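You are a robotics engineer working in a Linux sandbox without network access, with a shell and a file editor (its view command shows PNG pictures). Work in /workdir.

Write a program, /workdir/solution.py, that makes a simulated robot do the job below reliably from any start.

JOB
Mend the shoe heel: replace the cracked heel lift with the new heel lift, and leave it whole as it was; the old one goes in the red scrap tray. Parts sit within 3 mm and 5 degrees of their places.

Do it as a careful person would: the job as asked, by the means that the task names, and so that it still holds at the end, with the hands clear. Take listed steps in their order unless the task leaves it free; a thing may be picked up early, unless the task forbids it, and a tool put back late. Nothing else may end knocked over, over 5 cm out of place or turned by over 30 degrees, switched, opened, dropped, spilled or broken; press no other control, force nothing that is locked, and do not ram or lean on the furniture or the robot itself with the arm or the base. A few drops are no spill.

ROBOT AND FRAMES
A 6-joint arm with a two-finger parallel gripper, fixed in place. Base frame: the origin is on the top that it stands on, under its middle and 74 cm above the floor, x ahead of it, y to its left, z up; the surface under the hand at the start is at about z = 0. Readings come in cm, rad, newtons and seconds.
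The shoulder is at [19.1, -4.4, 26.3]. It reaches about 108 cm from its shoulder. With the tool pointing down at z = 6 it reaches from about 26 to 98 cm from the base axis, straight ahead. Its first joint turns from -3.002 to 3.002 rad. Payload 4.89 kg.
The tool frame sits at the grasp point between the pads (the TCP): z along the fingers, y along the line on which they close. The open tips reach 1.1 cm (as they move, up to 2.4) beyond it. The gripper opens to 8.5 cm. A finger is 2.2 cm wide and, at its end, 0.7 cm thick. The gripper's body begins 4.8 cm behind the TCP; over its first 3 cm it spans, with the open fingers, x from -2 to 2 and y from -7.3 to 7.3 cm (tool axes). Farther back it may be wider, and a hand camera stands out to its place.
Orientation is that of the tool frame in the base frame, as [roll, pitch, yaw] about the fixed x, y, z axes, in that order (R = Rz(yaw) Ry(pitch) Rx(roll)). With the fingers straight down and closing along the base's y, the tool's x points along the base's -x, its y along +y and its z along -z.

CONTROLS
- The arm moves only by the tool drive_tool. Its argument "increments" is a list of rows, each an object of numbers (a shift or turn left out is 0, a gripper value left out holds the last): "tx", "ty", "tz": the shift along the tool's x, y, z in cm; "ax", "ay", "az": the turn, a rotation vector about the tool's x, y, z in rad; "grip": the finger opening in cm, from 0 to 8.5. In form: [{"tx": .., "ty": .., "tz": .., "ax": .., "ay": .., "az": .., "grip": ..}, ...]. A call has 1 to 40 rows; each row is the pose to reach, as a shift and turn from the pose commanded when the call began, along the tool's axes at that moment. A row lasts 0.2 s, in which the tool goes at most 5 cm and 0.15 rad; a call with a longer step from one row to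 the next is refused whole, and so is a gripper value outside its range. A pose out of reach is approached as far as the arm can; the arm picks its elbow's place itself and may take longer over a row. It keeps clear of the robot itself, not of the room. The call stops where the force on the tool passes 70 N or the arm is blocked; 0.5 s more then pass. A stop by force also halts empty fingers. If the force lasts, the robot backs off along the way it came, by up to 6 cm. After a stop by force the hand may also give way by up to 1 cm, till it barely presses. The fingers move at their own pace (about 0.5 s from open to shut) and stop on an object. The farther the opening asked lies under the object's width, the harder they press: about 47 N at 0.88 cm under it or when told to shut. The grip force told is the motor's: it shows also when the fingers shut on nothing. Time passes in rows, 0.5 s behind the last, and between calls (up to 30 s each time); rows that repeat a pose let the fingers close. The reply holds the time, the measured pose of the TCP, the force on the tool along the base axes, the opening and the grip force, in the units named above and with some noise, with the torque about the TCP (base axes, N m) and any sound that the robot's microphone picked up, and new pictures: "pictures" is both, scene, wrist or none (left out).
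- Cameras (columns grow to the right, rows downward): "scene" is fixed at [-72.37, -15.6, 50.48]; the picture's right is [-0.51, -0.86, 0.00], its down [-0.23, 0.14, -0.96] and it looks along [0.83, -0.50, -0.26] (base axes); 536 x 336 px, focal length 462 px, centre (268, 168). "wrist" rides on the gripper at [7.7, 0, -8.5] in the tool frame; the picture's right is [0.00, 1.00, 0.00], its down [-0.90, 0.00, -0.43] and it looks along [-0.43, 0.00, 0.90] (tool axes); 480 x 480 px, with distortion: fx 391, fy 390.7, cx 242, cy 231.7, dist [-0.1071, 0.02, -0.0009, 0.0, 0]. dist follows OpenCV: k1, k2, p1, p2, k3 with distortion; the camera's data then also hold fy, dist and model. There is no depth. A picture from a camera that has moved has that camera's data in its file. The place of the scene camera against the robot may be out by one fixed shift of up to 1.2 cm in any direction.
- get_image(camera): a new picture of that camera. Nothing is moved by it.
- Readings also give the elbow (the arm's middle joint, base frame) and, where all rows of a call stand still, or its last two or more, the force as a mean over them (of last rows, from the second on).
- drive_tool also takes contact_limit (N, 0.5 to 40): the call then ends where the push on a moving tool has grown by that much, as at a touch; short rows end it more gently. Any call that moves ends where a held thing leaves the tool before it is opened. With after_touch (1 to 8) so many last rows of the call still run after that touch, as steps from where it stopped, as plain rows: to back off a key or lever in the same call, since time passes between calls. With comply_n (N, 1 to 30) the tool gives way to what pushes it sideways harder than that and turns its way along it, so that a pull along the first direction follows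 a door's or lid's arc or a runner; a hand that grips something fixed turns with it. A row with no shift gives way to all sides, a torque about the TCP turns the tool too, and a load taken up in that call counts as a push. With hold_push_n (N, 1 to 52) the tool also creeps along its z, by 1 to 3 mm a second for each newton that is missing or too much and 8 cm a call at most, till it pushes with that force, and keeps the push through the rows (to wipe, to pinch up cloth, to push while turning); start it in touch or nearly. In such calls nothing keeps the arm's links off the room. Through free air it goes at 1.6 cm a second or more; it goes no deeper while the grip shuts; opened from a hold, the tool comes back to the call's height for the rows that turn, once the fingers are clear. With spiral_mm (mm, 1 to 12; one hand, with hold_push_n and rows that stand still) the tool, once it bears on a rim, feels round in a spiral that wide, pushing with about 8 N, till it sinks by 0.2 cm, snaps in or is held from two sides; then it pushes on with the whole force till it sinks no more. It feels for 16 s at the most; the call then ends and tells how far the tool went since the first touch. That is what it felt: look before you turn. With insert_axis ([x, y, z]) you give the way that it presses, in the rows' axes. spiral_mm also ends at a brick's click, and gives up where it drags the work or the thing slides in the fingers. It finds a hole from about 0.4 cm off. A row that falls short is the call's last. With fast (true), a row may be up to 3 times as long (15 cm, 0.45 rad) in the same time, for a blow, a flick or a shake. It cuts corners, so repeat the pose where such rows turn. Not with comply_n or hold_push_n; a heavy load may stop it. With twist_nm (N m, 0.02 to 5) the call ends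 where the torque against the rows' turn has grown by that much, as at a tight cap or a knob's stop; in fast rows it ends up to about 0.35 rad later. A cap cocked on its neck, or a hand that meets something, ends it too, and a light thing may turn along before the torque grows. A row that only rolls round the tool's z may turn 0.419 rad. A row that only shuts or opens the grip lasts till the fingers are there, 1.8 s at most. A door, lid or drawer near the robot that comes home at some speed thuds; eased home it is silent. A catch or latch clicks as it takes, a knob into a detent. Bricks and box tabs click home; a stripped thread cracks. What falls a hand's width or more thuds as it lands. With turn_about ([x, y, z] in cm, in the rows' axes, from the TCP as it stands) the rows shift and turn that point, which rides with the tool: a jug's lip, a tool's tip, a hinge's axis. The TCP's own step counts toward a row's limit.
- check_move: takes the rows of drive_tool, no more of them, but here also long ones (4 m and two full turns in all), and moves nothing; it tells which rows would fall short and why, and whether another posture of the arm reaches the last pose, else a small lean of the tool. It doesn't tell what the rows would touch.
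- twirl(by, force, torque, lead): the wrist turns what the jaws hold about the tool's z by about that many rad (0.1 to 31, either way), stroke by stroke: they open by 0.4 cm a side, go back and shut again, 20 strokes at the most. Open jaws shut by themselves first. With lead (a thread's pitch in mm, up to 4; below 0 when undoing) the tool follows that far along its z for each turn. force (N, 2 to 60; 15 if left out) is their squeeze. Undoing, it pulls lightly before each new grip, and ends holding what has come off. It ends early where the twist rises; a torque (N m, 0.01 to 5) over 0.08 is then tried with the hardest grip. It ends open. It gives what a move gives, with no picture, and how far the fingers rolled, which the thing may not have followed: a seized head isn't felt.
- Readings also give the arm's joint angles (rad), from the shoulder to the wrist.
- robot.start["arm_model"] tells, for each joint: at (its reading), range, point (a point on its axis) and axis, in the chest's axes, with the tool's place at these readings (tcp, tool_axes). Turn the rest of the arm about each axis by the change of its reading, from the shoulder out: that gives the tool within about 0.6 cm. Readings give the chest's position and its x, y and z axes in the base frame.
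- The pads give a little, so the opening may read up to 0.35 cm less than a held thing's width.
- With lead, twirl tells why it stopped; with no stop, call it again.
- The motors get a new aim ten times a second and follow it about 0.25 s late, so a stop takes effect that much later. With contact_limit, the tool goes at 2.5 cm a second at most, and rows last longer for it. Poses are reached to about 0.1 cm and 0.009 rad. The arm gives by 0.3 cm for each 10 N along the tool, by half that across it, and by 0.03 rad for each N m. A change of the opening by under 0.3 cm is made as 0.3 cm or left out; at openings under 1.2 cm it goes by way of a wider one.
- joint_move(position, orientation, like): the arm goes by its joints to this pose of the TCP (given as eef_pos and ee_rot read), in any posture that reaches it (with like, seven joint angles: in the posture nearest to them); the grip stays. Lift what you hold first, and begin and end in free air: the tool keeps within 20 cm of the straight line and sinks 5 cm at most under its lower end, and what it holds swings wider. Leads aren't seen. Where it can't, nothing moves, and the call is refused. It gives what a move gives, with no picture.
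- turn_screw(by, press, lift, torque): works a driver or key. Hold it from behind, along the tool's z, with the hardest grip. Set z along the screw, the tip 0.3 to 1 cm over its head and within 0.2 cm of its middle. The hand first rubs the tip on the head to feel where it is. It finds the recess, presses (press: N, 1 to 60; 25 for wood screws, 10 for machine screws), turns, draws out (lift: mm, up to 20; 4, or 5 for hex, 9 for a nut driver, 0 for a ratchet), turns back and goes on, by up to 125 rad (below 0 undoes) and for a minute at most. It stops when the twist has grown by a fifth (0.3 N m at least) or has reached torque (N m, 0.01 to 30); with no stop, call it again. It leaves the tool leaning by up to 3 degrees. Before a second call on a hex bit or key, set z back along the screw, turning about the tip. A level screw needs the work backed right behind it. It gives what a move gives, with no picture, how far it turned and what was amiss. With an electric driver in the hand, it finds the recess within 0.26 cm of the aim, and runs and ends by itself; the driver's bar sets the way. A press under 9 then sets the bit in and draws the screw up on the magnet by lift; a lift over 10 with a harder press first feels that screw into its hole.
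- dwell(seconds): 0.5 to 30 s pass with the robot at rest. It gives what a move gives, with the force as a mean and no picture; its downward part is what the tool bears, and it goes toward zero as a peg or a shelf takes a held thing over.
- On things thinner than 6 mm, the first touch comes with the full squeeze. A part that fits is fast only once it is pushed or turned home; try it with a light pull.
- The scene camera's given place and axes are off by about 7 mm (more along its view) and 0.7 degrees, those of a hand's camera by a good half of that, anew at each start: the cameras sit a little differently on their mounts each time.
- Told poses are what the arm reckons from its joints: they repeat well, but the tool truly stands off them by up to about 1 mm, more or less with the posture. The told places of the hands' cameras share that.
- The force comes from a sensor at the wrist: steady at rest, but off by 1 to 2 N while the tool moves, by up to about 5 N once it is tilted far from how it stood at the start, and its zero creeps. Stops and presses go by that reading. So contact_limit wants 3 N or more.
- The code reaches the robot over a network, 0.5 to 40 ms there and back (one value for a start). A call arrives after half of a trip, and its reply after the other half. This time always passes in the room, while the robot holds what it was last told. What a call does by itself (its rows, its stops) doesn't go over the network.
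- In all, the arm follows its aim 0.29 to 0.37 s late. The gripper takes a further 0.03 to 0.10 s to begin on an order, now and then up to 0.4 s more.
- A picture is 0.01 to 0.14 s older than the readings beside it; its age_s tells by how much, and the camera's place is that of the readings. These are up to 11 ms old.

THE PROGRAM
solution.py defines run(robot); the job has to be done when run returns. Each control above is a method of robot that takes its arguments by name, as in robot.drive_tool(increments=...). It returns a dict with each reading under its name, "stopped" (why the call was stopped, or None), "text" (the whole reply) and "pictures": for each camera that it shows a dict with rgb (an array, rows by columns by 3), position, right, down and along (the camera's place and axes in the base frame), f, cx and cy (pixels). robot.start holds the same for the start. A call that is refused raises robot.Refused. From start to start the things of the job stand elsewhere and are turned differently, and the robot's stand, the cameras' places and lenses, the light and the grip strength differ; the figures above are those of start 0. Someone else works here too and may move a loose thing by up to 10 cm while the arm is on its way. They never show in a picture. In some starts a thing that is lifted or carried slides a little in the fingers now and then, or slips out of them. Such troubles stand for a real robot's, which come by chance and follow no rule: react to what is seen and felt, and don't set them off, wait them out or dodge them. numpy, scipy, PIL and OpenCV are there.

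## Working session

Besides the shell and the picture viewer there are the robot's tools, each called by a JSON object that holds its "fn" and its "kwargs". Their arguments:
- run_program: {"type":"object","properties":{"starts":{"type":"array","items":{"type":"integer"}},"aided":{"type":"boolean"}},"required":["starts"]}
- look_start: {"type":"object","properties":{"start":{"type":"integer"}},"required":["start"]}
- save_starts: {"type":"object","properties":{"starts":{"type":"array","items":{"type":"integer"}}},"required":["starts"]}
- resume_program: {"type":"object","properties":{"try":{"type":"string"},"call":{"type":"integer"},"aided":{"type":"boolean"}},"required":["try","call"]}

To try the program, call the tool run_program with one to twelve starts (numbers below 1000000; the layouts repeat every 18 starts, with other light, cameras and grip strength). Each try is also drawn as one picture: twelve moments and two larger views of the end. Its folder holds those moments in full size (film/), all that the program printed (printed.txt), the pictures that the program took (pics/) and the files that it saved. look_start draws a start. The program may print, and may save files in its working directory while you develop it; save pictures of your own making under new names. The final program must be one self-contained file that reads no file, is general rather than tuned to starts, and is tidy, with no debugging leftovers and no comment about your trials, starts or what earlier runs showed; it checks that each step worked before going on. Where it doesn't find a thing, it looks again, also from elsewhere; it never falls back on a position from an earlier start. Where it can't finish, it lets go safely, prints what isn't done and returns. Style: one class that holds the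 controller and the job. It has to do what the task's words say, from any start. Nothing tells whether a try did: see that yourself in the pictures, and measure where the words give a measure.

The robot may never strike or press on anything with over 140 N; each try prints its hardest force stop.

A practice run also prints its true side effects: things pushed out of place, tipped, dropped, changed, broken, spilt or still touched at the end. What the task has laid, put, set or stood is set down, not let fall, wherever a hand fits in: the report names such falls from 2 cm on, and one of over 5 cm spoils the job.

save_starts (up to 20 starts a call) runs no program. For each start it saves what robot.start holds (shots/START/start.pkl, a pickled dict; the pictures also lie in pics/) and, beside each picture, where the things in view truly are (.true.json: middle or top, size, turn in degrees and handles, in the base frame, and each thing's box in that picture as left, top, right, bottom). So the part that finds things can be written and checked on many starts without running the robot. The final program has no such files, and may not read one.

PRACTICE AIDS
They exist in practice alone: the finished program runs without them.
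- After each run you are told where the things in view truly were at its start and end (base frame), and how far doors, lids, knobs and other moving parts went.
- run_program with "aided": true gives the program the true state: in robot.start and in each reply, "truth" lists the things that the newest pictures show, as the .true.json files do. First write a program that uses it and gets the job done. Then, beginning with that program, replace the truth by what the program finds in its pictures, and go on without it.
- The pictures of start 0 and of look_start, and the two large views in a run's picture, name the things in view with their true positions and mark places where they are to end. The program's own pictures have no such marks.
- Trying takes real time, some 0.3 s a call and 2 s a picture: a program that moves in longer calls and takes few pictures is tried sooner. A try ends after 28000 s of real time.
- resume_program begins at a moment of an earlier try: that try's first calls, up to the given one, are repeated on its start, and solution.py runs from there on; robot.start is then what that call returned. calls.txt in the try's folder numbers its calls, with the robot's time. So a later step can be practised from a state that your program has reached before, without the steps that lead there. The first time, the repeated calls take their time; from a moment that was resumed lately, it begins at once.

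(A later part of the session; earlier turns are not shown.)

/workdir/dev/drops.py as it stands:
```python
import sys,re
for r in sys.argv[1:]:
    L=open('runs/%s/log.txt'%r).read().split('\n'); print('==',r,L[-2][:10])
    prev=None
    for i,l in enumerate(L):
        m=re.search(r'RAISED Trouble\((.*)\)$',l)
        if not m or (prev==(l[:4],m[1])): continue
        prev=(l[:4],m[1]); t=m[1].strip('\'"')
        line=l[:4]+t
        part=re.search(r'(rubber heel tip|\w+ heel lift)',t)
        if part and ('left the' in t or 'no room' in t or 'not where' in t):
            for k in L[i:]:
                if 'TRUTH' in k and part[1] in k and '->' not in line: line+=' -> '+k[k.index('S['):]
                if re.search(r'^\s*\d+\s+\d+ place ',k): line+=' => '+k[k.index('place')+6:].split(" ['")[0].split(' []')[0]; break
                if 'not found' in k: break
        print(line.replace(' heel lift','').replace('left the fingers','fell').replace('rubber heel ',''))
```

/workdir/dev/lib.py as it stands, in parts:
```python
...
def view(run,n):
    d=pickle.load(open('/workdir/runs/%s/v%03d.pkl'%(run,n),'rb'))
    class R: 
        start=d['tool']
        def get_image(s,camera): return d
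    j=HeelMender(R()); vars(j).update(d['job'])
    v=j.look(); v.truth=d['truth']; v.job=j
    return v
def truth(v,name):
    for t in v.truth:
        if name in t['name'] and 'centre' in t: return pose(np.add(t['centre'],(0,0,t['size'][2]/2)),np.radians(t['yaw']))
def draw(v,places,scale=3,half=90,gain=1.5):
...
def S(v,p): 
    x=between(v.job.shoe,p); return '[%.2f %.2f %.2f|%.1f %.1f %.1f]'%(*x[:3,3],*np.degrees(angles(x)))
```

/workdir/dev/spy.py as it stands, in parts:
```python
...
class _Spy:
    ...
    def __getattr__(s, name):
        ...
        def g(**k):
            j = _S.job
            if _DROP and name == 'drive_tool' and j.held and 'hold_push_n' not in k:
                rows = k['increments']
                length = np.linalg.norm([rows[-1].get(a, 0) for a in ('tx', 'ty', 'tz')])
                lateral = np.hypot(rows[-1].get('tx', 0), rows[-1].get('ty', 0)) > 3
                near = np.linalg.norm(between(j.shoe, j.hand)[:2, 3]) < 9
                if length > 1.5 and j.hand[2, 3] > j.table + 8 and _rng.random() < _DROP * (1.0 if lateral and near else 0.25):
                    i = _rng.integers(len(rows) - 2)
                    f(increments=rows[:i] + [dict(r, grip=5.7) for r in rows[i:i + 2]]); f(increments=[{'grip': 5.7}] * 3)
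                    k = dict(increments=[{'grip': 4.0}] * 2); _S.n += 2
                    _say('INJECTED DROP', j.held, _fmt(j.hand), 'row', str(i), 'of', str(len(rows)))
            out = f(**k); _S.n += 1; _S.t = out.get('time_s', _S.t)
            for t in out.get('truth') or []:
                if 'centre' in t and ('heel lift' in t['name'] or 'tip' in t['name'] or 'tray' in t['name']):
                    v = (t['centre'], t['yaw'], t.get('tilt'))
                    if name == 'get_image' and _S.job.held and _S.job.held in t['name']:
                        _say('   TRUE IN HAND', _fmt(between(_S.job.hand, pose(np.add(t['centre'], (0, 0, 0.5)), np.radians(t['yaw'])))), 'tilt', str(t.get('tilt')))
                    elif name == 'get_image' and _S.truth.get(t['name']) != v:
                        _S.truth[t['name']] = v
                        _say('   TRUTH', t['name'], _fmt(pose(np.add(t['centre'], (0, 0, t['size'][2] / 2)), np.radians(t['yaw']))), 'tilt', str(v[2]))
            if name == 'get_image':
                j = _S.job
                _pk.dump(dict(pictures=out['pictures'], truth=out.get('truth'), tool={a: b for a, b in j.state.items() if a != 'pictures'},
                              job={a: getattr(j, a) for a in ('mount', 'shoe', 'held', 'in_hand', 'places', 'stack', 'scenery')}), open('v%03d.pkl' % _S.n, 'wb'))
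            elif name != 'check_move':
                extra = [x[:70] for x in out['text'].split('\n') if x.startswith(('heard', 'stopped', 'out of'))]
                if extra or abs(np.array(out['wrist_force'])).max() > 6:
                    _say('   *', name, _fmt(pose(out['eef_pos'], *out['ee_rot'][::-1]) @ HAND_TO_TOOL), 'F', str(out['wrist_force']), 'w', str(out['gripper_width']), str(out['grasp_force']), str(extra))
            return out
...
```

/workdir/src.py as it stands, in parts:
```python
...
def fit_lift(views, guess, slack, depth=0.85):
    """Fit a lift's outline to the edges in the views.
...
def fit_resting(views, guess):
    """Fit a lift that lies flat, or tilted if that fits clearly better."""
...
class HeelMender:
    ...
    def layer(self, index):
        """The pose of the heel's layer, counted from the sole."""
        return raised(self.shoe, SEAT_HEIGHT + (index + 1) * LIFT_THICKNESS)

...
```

{"fn": "run_program", "kwargs": {"starts": [9,10,11,12,13,14], "aided": true}}

```text
start 9: the program ran to its end; ended at 296 s after 234 calls; force stops 0; side effects: heel worn was dropped, not set down; picture: runs/013_start9/film.png
truly, at the start (base frame, cm): new heel lift middle [63.1, -36.2, 14.5], turned -179.0 degrees; pale heel lift middle [67.2, -47.2, 27.3], turned -135.0 degrees; dark heel lift middle [67.2, -47.2, 28.3], turned -135.0 degrees; black rubber heel tip middle [67.2, -47.2, 29.3], turned -135.0 degrees; cracked heel lift middle [67.2, -47.2, 26.3], turned -135.0 degrees; heel scrap top [47.7, -51.9, 14.4], turned -135.0 degrees
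truly, at the end (base frame, cm): new heel lift middle [64.0, -34.4, 14.5], turned -169.0 degrees; pale heel lift middle [59.9, -26.1, 14.5], turned -135.0 degrees; dark heel lift middle [69.8, -38.9, 14.5], turned -133.0 degrees; black rubber heel tip middle [51.5, -34.6, 14.5], turned -135.0 degrees; cracked heel lift middle [47.5, -40.4, 14.5], turned 85.0 degrees; heel scrap top [47.7, -51.9, 14.4], turned -135.0 degrees; red scrap tray middle [47.7, -51.9, 15.2], turned -135.0 degrees; letter o type middle [83.9, -17.0, 16.0], turned -135.0 degrees; leaflet middle [83.6, -66.6, 27.3], turned -130.0 degrees
the rubber heel tip left the fingers
the dark heel lift left the fingers
the cracked heel lift left the fingers
the cracked heel lift is not where it was
the cracked heel lift is not where it was
the cracked heel lift is not where it was

start 10: the program ran to its end; ended at 568 s after 2626 calls; force stops 0; side effects: heel tip is still touched; picture: runs/013_start10/film.png
truly, at the start (base frame, cm): new heel lift middle [69.6, 29.2, 14.5], turned -30.0 degrees; pale heel lift middle [75.9, 14.1, 27.3], turned -90.0 degrees; dark heel lift middle [75.9, 14.1, 28.3], turned -90.0 degrees; black rubber heel tip middle [75.9, 14.1, 29.3], turned -90.0 degrees; cracked heel lift middle [75.9, 14.1, 26.3], turned -90.0 degrees; heel scrap top [65.4, -3.0, 14.4], turned -90.0 degrees
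truly, at the end (base frame, cm): new heel lift middle [75.9, 14.1, 26.3], turned -90.0 degrees; pale heel lift middle [75.9, 14.1, 27.3], turned -90.0 degrees; dark heel lift middle [75.9, 14.1, 28.3], turned -90.0 degrees; black rubber heel tip middle [61.8, 12.2, 32.5], turned -44.0 degrees; cracked heel lift middle [64.6, -3.2, 14.9], turned -30.0 degrees; heel scrap top [65.4, -3.0, 14.4], turned -90.0 degrees; red scrap tray middle [65.4, -3.0, 15.2], turned -90.0 degrees; leaflet middle [93.6, 4.3, 27.3], turned -97.0 degrees; letter e type middle [71.7, 47.3, 16.0], turned -90.0 degrees; letter s type middle [77.1, 47.3, 16.0], turned -90.0 degrees; type board middle [74.4, 50.0, 14.6], turned -90.0 degrees
the rubber heel tip left the fingers
the rubber heel tip left the fingers
the dark heel lift left the fingers
the cracked heel lift left the fingers
the cracked heel lift was not gripped
the cracked heel lift left the fingers
the new heel lift left the fingers
the pale heel lift is not where it was
no free spot was found on the table
no free spot was found on the table
no free spot was found on the table

start 11: the program ran to its end; ended at 344 s after 231 calls; force stops 0; side effects: heel worn was dropped, not set down; picture: runs/013_start11/film.png
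truly, at the start (base frame, cm): new heel lift middle [22.8, -54.2, 0.5], turned 164.0 degrees; pale heel lift middle [25.9, -65.9, 13.3], turned -90.0 degrees; dark heel lift middle [25.9, -65.9, 14.3], turned -90.0 degrees; black rubber heel tip middle [25.9, -65.9, 15.3], turned -90.0 degrees; cracked heel lift middle [25.9, -65.9, 12.3], turned -90.0 degrees; heel scrap top [15.4, -83.0, 0.4], turned -90.0 degrees; letter s type middle [27.1, -32.7, 2.0], turned -90.0 degrees; letter l type middle [32.5, -27.3, 2.0], turned -90.0 degrees; blank type space middle [27.1, -27.3, 1.8], turned -90.0 degrees; letter e type middle [21.7, -32.7, 2.0], turned -90.0 degrees; type board middle [24.4, -30.0, 0.6], turned -90.0 degrees
truly, at the end (base frame, cm): new heel lift middle [22.8, -54.2, 0.5], turned 164.0 degrees; pale heel lift middle [33.8, -51.9, 0.5], turned -90.0 degrees; dark heel lift middle [12.0, -59.5, 0.5], turned -75.0 degrees; black rubber heel tip middle [15.3, -69.6, 0.5], turned 104.0 degrees; cracked heel lift middle [15.6, -63.9, 0.9], turned -50.0 degrees; heel scrap top [15.4, -83.0, 0.4], turned -90.0 degrees; red scrap tray middle [15.4, -83.0, 1.2], turned -90.0 degrees; leaflet middle [49.8, -73.3, 13.3], turned -84.0 degrees; type board middle [24.4, -30.0, 0.6], turned -90.0 degrees
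the rubber heel tip left the fingers
the dark heel lift left the fingers
the pale heel lift left the fingers
the cracked heel lift left the fingers
the cracked heel lift was not gripped
the cracked heel lift is not where it was
the cracked heel lift is not where it was
the cracked heel lift was not gripped
the cracked heel lift was not gripped
the cracked heel lift was not gripped

start 12: the program ran to its end; ended at 402 s after 272 calls; force stops 0; side effects: none; picture: runs/013_start12/film.png
truly, at the start (base frame, cm): new heel lift middle [71.7, -27.0, 14.5], turned -114.0 degrees; pale heel lift middle [70.7, -43.7, 27.3], turned -135.0 degrees; dark heel lift middle [70.7, -43.7, 28.3], turned -135.0 degrees; black rubber heel tip middle [70.7, -43.7, 29.3], turned -135.0 degrees; cracked heel lift middle [70.7, -43.7, 26.3], turned -135.0 degrees; heel scrap top [51.2, -48.4, 14.4], turned -135.0 degrees
truly, at the end (base frame, cm): 
the dark heel lift left the fingers
the cracked heel lift left the fingers
the cracked heel lift was not gripped
the cracked heel lift left the fingers
the cracked heel lift is not where it was
the cracked heel lift was not gripped
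the cracked heel lift was not gripped
the cracked heel lift is not where it was
the cracked heel lift was not gripped
the cracked heel lift is not where it was
the cracked heel lift is not where it was
the cracked heel lift is not where it was

start 13: the program ran to its end; ended at 419 s after 777 calls; force stops 0; side effects: heel new is still touched; picture: runs/013_start13/film.png
truly, at the start (base frame, cm): new heel lift middle [55.6, 12.5, 0.5], turned -121.0 degrees; pale heel lift middle [75.9, 25.9, 13.3], turned 0.0 degrees; dark heel lift middle [75.9, 25.9, 14.3], turned 0.0 degrees; black rubber heel tip middle [75.9, 25.9, 15.3], turned 0.0 degrees; cracked heel lift middle [75.9, 25.9, 12.3], turned 0.0 degrees; heel scrap top [75.2, 14.1, 0.4], turned -17.0 degrees; letter o type middle [42.7, 16.3, 2.0], turned 0.0 degrees; letter m type middle [37.3, 16.3, 2.0], turned 0.0 degrees; letter e type middle [42.7, 21.7, 2.0], turned 0.0 degrees; letter d type middle [37.3, 21.7, 2.0], turned 0.0 degrees
truly, at the end (base frame, cm): 
the dark heel lift left the fingers
the hand had no room at the dark heel lift
the dark heel lift left the fingers
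the cracked heel lift left the fingers
no free spot was found on the table
no free spot was found on the table
no free spot was found on the table

start 14: the program ran to its end; ended at 638 s after 408 calls; force stops 0; side effects: heel worn was dropped, not set down; picture: runs/013_start14/film.png
truly, at the start (base frame, cm): new heel lift middle [46.8, 23.9, 0.5], turned -11.0 degrees; pale heel lift middle [65.9, 25.9, 13.3], turned 0.0 degrees; dark heel lift middle [65.9, 25.9, 14.3], turned 0.0 degrees; black rubber heel tip middle [65.9, 25.9, 15.3], turned 0.0 degrees; cracked heel lift middle [65.9, 25.9, 12.3], turned 0.0 degrees; heel scrap top [83.0, 15.4, 0.4], turned 0.0 degrees; letter s type middle [32.7, 27.1, 2.0], turned 0.0 degrees; letter l type middle [27.3, 32.5, 2.0], turned 0.0 degrees; blank type space middle [27.3, 27.1, 1.8], turned 0.0 degrees; letter e type middle [32.7, 21.7, 2.0], turned 0.0 degrees; type board middle [30.0, 24.4, 0.6], turned 0.0 degrees; letter d type middle [27.3, 21.7, 2.0], turned 0.0 degrees; leaflet middle [66.1, 44.4, 13.3], turned 5.0 degrees; letter o type middle [32.7, 16.3, 2.0], turned 0.0 degrees; letter m type middle [27.3, 16.3, 2.0], turned 0.0 degrees; leaflet middle [5.0, 53.3, 13.3], turned 0.0 degrees
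truly, at the end (base frame, cm): new heel lift middle [46.8, 23.9, 0.5], turned -11.0 degrees; pale heel lift middle [57.9, 6.0, 0.5], turned 0.0 degrees; dark heel lift middle [64.7, 17.5, 0.5], turned -6.0 degrees; black rubber heel tip middle [55.9, 16.0, 0.5], turned 0.0 degrees; cracked heel lift middle [69.9, 16.8, 0.5], turned 173.0 degrees; heel scrap top [83.0, 15.4, 0.4], turned 0.0 degrees; red scrap tray middle [83.0, 15.4, 1.2], turned 0.0 degrees; leaflet middle [66.1, 44.4, 13.3], turned 5.0 degrees; letter o type middle [32.7, 16.3, 2.0], turned 0.0 degrees; letter e type middle [32.7, 21.7, 2.0], turned 0.0 degrees; letter s type middle [32.7, 27.1, 2.0], turned 0.0 degrees; type board middle [30.0, 24.4, 0.6], turned 0.0 degrees; letter m type middle [27.3, 16.3, 2.0], turned 0.0 degrees; letter d type middle [27.3, 21.7, 2.0], turned 0.0 degrees
the dark heel lift left the fingers
the dark heel lift was not gripped
the dark heel lift left the fingers
the cracked heel lift left the fingers
the cracked heel lift is not where it was
something was in the hand's way
the cracked heel lift is not where it was
something was in the hand's way
the cracked heel lift is not where it was
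something was in the hand's way
the cracked heel lift is not where it was
something was in the hand's way
the cracked heel lift is not where it was
something was in the hand's way
the cracked heel lift is not where it was
something was in the hand's way
the cracked heel lift is not where it was
something was in the hand's way
the cracked heel lift is not where it was
something was in the hand's way
the cracked heel lift is not where it was
something was in the hand's way
the cracked heel lift is not where it was
something was in the hand's way
the cracked heel lift is not where it was
```

```bash
cd /workdir; python3 dev/drops.py 013_start{9,10,11,12,13,14} | cut -c1-150 | awk '{k=substr($0,5); if(!(k in seen)||/^==/){print}; seen[k]=1} /^==/{delete seen}'; grep -h INJECTED runs/013*/log.txt | cut -c1-110 | sed 's/  */ /g; s/INJECTED DROP//; s/ heel//; s/ lift//'
```

```text
== 013_start9 234   296 
 52 the tip fell -> S[-3.81 -12.87 1.81|48.7 0.0 0.0] tilt 164 => S[-3.66 -12.95 1.54|47.5 2.1 13.5]
 91 the dark fell -> S[-7.86 -3.93 1.11|1.7 0.0 0.0] tilt 0 => S[-7.79 -4.01 1.00|1.5 0.0 0.0]
127 the cracked fell -> S[8.88 -18.74 1.10|-140.3 -0.0 -0.0] tilt 180 => S[8.87 -18.84 1.00|-49.5 0.0 -0.0]
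157 the cracked is not where it was => S[8.92 -18.92 1.00|-45.6 0.0 -0.0]
188 the cracked is not where it was => S[8.99 -18.84 1.00|-48.4 0.0 -0.0]
234 the cracked is not where it was
== 013_start10 2626   526
 47 the tip fell -> S[0.02 -0.03 15.91|0.1 0.0 -0.0] tilt 0 => None
 68 the tip fell -> S[-4.47 -11.34 1.02|-101.9 -0.0 -0.0] tilt 0 => S[-4.47 -11.32 1.00|-101.8 -0.0 -0.0]
 91 the dark fell -> S[2.63 -11.33 1.02|-4.9 0.0 -0.0] tilt 0 => S[2.57 -11.38 1.00|-5.1 0.0 -0.0]
127 the cracked fell -> S[-2.47 -6.54 1.72|-8.9 0.0 -0.0] tilt 166 => S[-2.37 -6.75 2.06|-7.9 13.2 14.5]
148 the cracked was not gripped
170 the cracked fell => S[-10.91 3.85 1.00|5.3 0.0 -0.0]
221 the new fell -> S[0.02 -0.03 12.81|0.1 0.0 -0.0] tilt 0 => None
234 the pale is not where it was => S[5.80 -18.43 1.00|-1.7 0.0 -0.0]
1050no free spot was found on the table
== 013_start11 231   344 
 52 the tip fell -> S[3.61 -10.60 1.08|-165.2 -0.0 0.0] tilt 0 => S[3.64 -10.59 1.00|-165.2 -0.0 0.0]
 70 the dark fell => None
102 the pale fell -> S[-0.06 0.01 13.89|-1.2 0.0 -0.0] tilt 0 => None
136 the cracked fell -> S[-0.89 -11.69 1.59|42.8 0.0 0.0] tilt 12 => S[-0.87 -11.81 1.94|43.0 0.0 0.0]
152 the cracked was not gripped
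165 the cracked is not where it was => S[-1.12 -11.59 1.80|43.3 -8.6 6.9]
181 the cracked is not where it was => S[-1.13 -11.40 1.93|42.6 0.0 0.0]
== 013_start12 272   402 
 65 the dark fell => S[-18.59 -3.88 1.00|178.9 -0.0 0.0]
112 the cracked fell => S[0.15 0.01 13.15|-0.5 10.5 0.7]
127 the cracked was not gripped
147 the cracked fell => S[17.11 -10.67 2.40|179.7 -0.0 0.0]
172 the cracked is not where it was => S[1.85 -6.89 2.01|117.4 0.0 0.0]
217 the cracked is not where it was => S[0.43 -7.28 2.04|114.7 0.0 0.0]
246 the cracked is not where it was => S[-0.24 -7.55 2.08|113.7 0.0 0.0]
259 the cracked is not where it was => S[-0.22 -7.53 2.05|114.1 0.0 0.0]
272 the cracked is not where it was
== 013_start13 777   414 
 65 the dark fell -> S[0.16 -5.77 3.07|169.0 0.0 -0.0] tilt 160 => S[0.24 -5.74 2.99|169.7 -1.7 19.2]
 78 the hand had no room at the dark -> S[4.16 -5.48 2.87|170.0 0.0 -0.0] tilt 166 => S[4.19 -5.59 2.68|168.8 -0.0 10.7]
 99 the dark fell -> S[-1.05 -11.27 1.47|118.0 -0.0 -0.0] tilt 180 => S[-1.02 -11.37 1.39|117.9 -0.0 -0.0]
148 the cracked fell => S[0.16 -0.04 13.08|0.1 10.2 0.5]
417 no free spot was found on the table
== 013_start14 408   638 
 65 the dark fell -> S[0.02 -0.07 14.93|-1.8 -0.0 0.0] tilt 0 => S[0.09 0.02 15.23|-3.3 11.0 -0.9]
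 80 the dark was not gripped
101 the dark fell -> S[-0.95 -8.47 1.12|-5.8 -0.0 0.0] tilt 0 => S[-0.97 -8.48 1.00|-5.8 -0.0 0.0]
139 the cracked fell -> S[4.05 -9.16 1.13|173.2 0.0 -0.0] tilt 180 => S[17.04 -10.42 2.40|0.2 -0.0 0.0]
158 the cracked is not where it was => S[4.05 -9.04 1.00|173.2 0.0 -0.0]
170 something was in the hand's way
183 the cracked is not where it was => S[4.04 -9.18 1.00|173.2 0.0 -0.0]
208 the cracked is not where it was => S[4.04 -9.10 1.00|173.0 0.0 -0.0]
233 the cracked is not where it was => S[4.04 -9.17 1.00|173.1 0.0 -0.0]
258 the cracked is not where it was => S[4.04 -9.09 1.00|173.0 0.0 -0.0]
283 the cracked is not where it was => S[4.05 -9.19 1.00|173.1 0.0 -0.0]
308 the cracked is not where it was => S[4.05 -9.17 1.00|173.1 0.0 -0.0]
333 the cracked is not where it was => S[4.03 -9.09 1.00|173.0 0.0 -0.0]
358 the cracked is not where it was => S[4.04 -9.17 1.00|173.0 0.0 -0.0]
383 the cracked is not where it was => S[4.04 -9.10 1.00|172.9 0.0 -0.0]
408 the cracked is not where it was
 46 63  rubber tip S[0.74 -0.02 17.20|-0.2 0.1 0.1] row 5 of 12
 67 88  rubber tip S[0.75 -8.02 20.52|0.4 0.0 0.0] row 1 of 4
 90 113  dark S[0.66 -7.95 20.54|-0.2 -0.4 0.1] row 2 of 7
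126 170  cracked S[0.70 -0.04 20.44|0.4 0.1 -0.0] row 2 of 5
220 327  new S[0.79 -0.02 18.50|0.0 0.7 0.1] row 18 of 35
 51 71  rubber tip S[0.72 -8.02 20.53|-0.1 0.1 -0.2] row 1 of 4
 69 90  dark S[0.68 0.02 16.23|-0.1 0.1 -0.3] row 4 of 7
101 142  pale S[0.68 -0.02 15.17|-0.1 0.4 -0.0] row 4 of 7
135 200  cracked S[0.69 -0.00 20.58|-0.1 0.2 -0.2] row 1 of 5
 64 99  dark S[0.70 0.05 20.56|-0.5 -0.3 0.2] row 1 of 5
111 164  cracked S[0.72 0.01 16.16|0.2 -0.1 -0.0] row 2 of 5
146 209  cracked S[0.70 -7.99 20.46|0.2 -0.1 0.2] row 1 of 9
 64 101  dark S[0.70 -0.02 20.50|-0.1 0.1 -0.5] row 2 of 5
 98 160  dark S[3.14 -11.17 20.55|79.3 -17.8 0.2] row 8 of 27
147 263  cracked S[0.67 0.05 20.46|0.5 0.1 0.0] row 0 of 5
 64 100  dark S[0.79 -0.01 20.55|-0.4 -0.0 -0.0] row 0 of 5
100 142  dark S[0.75 -8.01 20.57|0.1 0.1 -0.5] row 0 of 4
138 199  cracked S[0.69 -7.98 20.53|-0.2 -0.1 0.0] row 2 of 9
 51 66  rubber tip S[0.72 -8.00 20.43|0.2 -0.2 0.1] row 1 of 7
 90 128  dark S[0.74 -7.96 20.49|-0.0 0.3 -0.1] row 3 of 7
126 183  cracked S[0.76 0.01 20.51|-0.0 0.3 -0.3] row 0 of 5
```

```bash
cd /workdir && f(){ awk -v a=$2 -v b=$3 '$1>=a && $1<=b' runs/013_start$1/log.txt | grep -v -E "look_at|locate|find_on|identify" | sed 's/  */ /g; s/ heel lift//g' | cut -c1-150 | head -${4:-14}; echo; }; f 10 246 1050 22 | tail -9; f 13 160 420 30 | tail -8; f 14 140 171 16; grep -n -A3 "^ *2[6-7][0-9] " runs/013_start10/calls.txt | head -5; tail -3 runs/013_start10/calls.txt | cut -c1-200
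python3 - <<'E'
import sys,glob; sys.path.insert(0,'dev')
from lib import *
ims=[]
def near(run,n):
    return view(run,min((int(f[-7:-4]) for f in glob.glob('runs/%s/v???.pkl'%run)),key=lambda k:abs(k-n)))
for run,n,name in (('013_start9',58,'tip'),('013_start9',67,'tip'),('013_start9',157,'cracked'),('013_start14',158,'cracked'),('013_start13',108,'dark'),('013_start11',150,'cracked')):
    v=near(run,n); t=truth(v,name); im=draw(v,[t],half=80,gain=1.8); ims.append(im)
cv2.imwrite('view/a.png',np.vstack([np.hstack(ims[:3]),np.hstack(ims[3:])]))
E
```

```text
266 408 fit (view266) S[2.57 -11.38 1.00|-5.1 0.0 -0.0] -> (1.00, S[2.68 -11.65 1.00|-1.4 0.0 -0.0])
266 408 colour [ 0.33 0.24 -1.42] dark
268 413 grip(dark, S[2.68 -11.65 1.00|-1.4 0.0 -0.0]) -> None 
268 413 in_hand B[-0.72 0.00 -1.41|0.0 0.1 0.0] hand S[3.40 -11.62 2.41|-1.9 -0.1 0.1]
269 417 put_on()
271 418 TRUE IN HAND B[-0.65 -0.00 -1.37|-0.0 0.1 -0.1] tilt 0
271 418 fit (view271) S[-0.14 -8.03 19.07|0.1 0.0 0.1] -> (0.71, S[-0.17 -8.04 19.07|0.1 -0.8 0.1])
274 426 * drive_tool S[0.75 -0.02 16.26|0.1 0.5 0.1] F [0.6, 0.2, 0.7] w 4.99 46.2 ['stopped in row 19: the force on the tool changed by as much as wa

191 333 set_down(S[-0.60 -11.24 2.77|72.0 -0.0 -0.0], 5.80)
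193 344 * drive_tool S[-0.57 -11.18 2.78|72.2 0.2 -0.1] F [0.4, 0.8, 2.0] w 5.02 46.2 ['stopped in row 16: the force on the tool changed by as much as
196 351 find_tray()
199 352 spot(scrap tray, view199) -> (0.81, S[-0.83 -11.81 2.40|162.0 0.0 -0.0]) 
199 352 find_tray -> True 
199 352 place S[-0.83 -11.81 2.40|162.0 0.0 -0.0] []
203 355 spot(cracked, view203) -> (0.79, S[-0.87 -11.92 1.00|70.0 -0.0 -0.0]) 

140 205 find_tray()
143 206 TRUTH dark S[-1.15 -8.47 1.12|-5.8 -0.0 0.0] tilt 0
143 206 TRUTH cracked S[4.05 -9.16 1.13|173.2 0.0 -0.0] tilt 180
143 206 spot(scrap tray, view143) -> (0.82, S[17.04 -10.42 2.40|0.2 -0.0 0.0]) 
143 206 find_tray -> True 
143 206 place S[17.04 -10.42 2.40|0.2 -0.0 0.0] []
147 210 spot(cracked, view147) -> (0.43, S[4.77 -9.16 1.00|170.2 0.0 -0.0]) 
153 213 rest (view150, view153) S[3.97 -9.17 1.40|170.2 0.0 -0.0] -> (0.82, S[4.13 -9.25 1.32|173.6 -12.3 -0.6])
153 213 colour [ 0.06 0.07 -0.48] cracked
153 213 colour [ 0.07 0.08 -0.42] cracked
153 213 place S[4.13 -9.25 1.32|173.6 -12.3 -0.6] []
153 213 pick_up(cracked)
154 213 choose_grasp(cracked) -> S[4.42 -9.29 2.66|83.5 -0.6 12.3] 
158 226 fit (view158) S[4.13 -9.25 1.32|173.6 -12.3 -0.6] -> (0.43, S[4.18 -9.24 1.31|175.3 -12.3 -0.9])
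158 226 pick_up RAISED Trouble('the cracked is not where it was')
163 232 spot(cracked, view163) -> (0.62, S[4.12 -9.22 1.00|-179.8 0.0 -0.0]) 

260:260 398.4 s drive_tool
261:261 398.5 s get_image
262:262 398.5 s check_move
263:263 400.4 s drive_tool
264:264 401.7 s drive_tool
2624 568.1 s check_move
2625 568.1 s check_move
2626 568.1 s check_move
```

View /workdir/view/a.png

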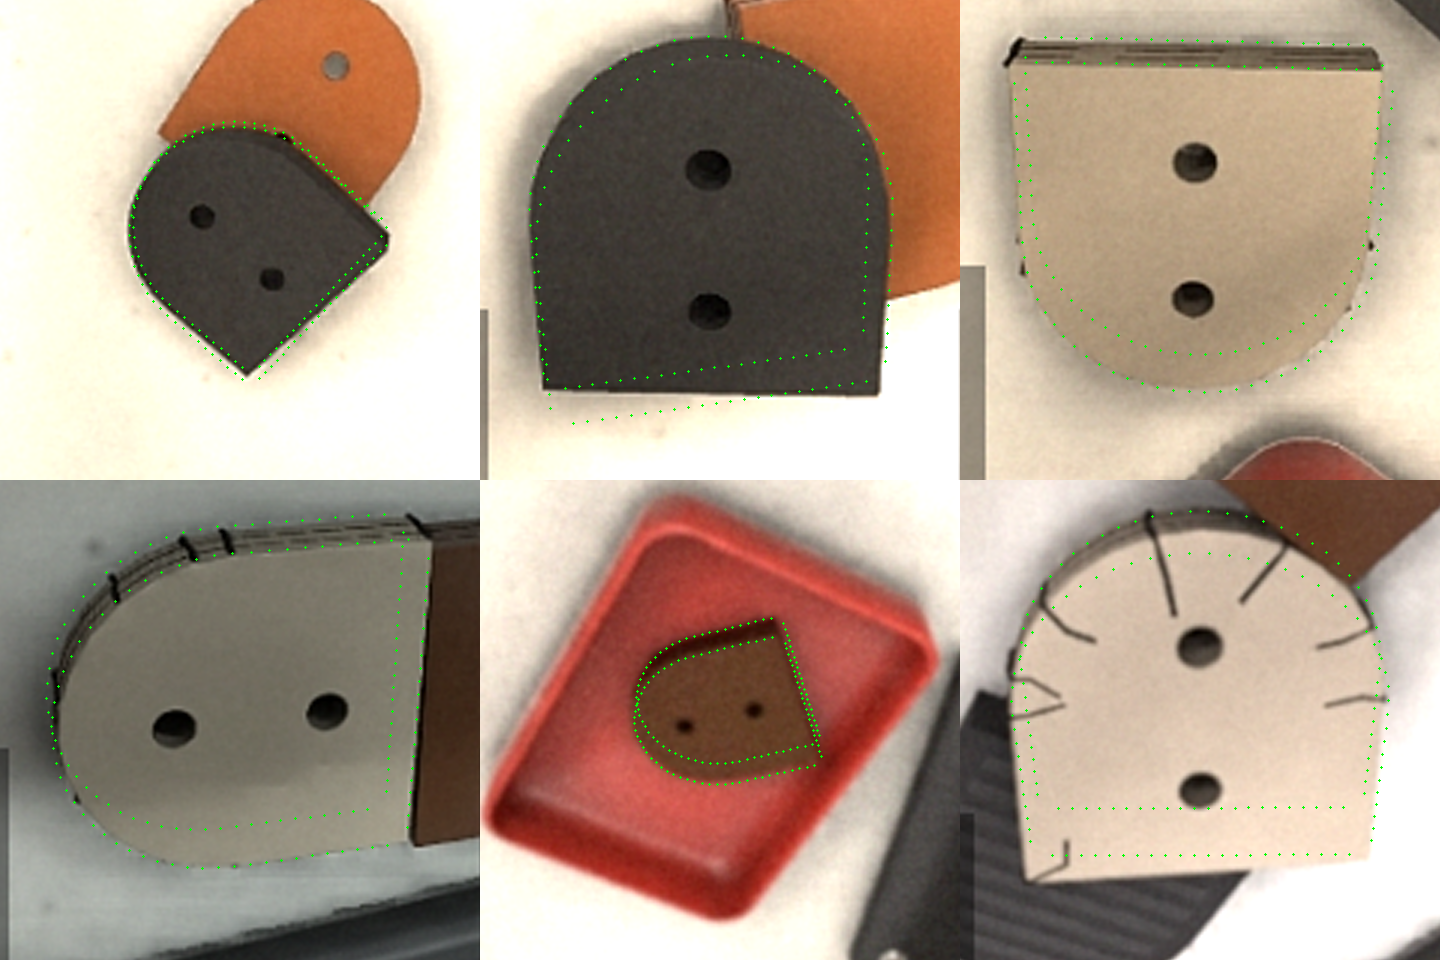

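```bash
cd /workdir && for s in 10 13; do grep -B4 -m1 "no free" runs/013_start$s/log.txt | sed 's/  */ /g' | cut -c1-150; done
python3 - <<'E'
import sys,glob; sys.path.insert(0,'dev')
from lib import *
import re
ims=[]
for run,a,lv in (('013_start12',112,0),('013_start13',148,0),('013_start14',65,2)):
    l=[x for x in open('runs/%s/log.txt'%run) if ' rest ' in x and int(x.split()[0])>a][0]
    ns=[int(k) for k in re.findall(r'view(\d+)',l)]
    vs=[view(run,n) for n in ns]; g=vs[0].job.layer(lv)
    print(run,ns,[S(v,v.job.hand) for v in vs])
    sh,p=fit_lift(vs,g,(0.5,0.5,0.8,0.2,1e-4,1e-4)); print(' flat',round(sh,2),S(vs[0],p))
    sh2,p2=fit_resting(vs,g); print(' rest',round(sh2,2),S(vs[0],p2))
    for v in vs:
        s1,p1=fit_lift([v],g,(0.1,0.1,1e-3,0.05,1e-4,1e-4)); print('   one',round(s1,2),S(v,p1))
        ims.append(draw(v,[g,p2],half=80,gain=1.8))
cv2.imwrite('view/a.png',np.vstack([np.hstack(ims[0::2]),np.hstack(ims[1::2])]))
E
```

```text
339 517 colour [ 0. -0.03 -1.44] rubber heel tip
341 522 grip(rubber heel tip, S[1.91 -14.01 1.00|45.9 -0.0 0.0]) -> None 
341 522 in_hand B[0.64 0.00 -1.39|180.0 0.3 0.0] hand S[2.35 -13.54 2.40|-133.9 0.3 0.1]
342 526 park()
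1050 526 park RAISED Trouble('no free spot was found on the table')
234 406 colour [ 0.49 0.47 -1.04] new heel lift
236 410 grip(new heel lift, S[-16.08 -10.06 1.00|-45.7 0.0 -0.0]) -> None 
236 410 in_hand B[0.73 0.00 -1.42|-180.0 0.0 0.0] hand S[-15.56 -10.57 2.42|134.3 -0.0 -0.4]
237 414 park()
417 414 park RAISED Trouble('no free spot was found on the table')
013_start12 [116, 119] ['[6.35 -0.01 22.78|-0.3 0.2 -0.5]', '[-3.53 0.01 22.79|-0.3 0.0 0.2]']
 flat 0.88 [0.04 0.02 12.77|-0.7 -0.0 0.0]
 rest 0.88 [0.04 0.02 12.77|-0.7 -0.0 0.0]
   one 0.99 [0.04 0.02 12.80|-0.6 0.0 0.0]
   one 0.78 [0.05 0.02 12.80|-0.4 -0.0 0.0]
013_start13 [152, 155] ['[6.36 0.00 22.78|-0.0 0.1 0.2]', '[-3.48 -0.06 22.79|-0.1 -0.3 -0.2]']
 flat 0.87 [0.05 -0.03 12.75|0.0 -0.0 -0.0]
 rest 0.87 [0.05 -0.03 12.75|0.0 -0.0 -0.0]
   one 1.0 [0.04 -0.02 12.80|0.0 0.0 0.0]
   one 0.71 [0.05 -0.03 12.80|-0.1 0.0 -0.0]
013_start14 [69, 72] ['[6.38 0.04 22.80|0.1 -0.0 -0.0]', '[-3.54 -0.05 22.76|0.1 -0.0 -0.0]']
 flat 0.76 [-0.02 -0.00 14.80|-2.5 -0.0 -0.0]
 rest 0.76 [-0.02 -0.00 14.80|-2.5 -0.0 -0.0]
   one 0.76 [-0.01 0.00 14.80|-2.3 -0.0 -0.0]
   one 0.75 [-0.03 -0.02 14.80|-2.3 -0.0 0.0]
```

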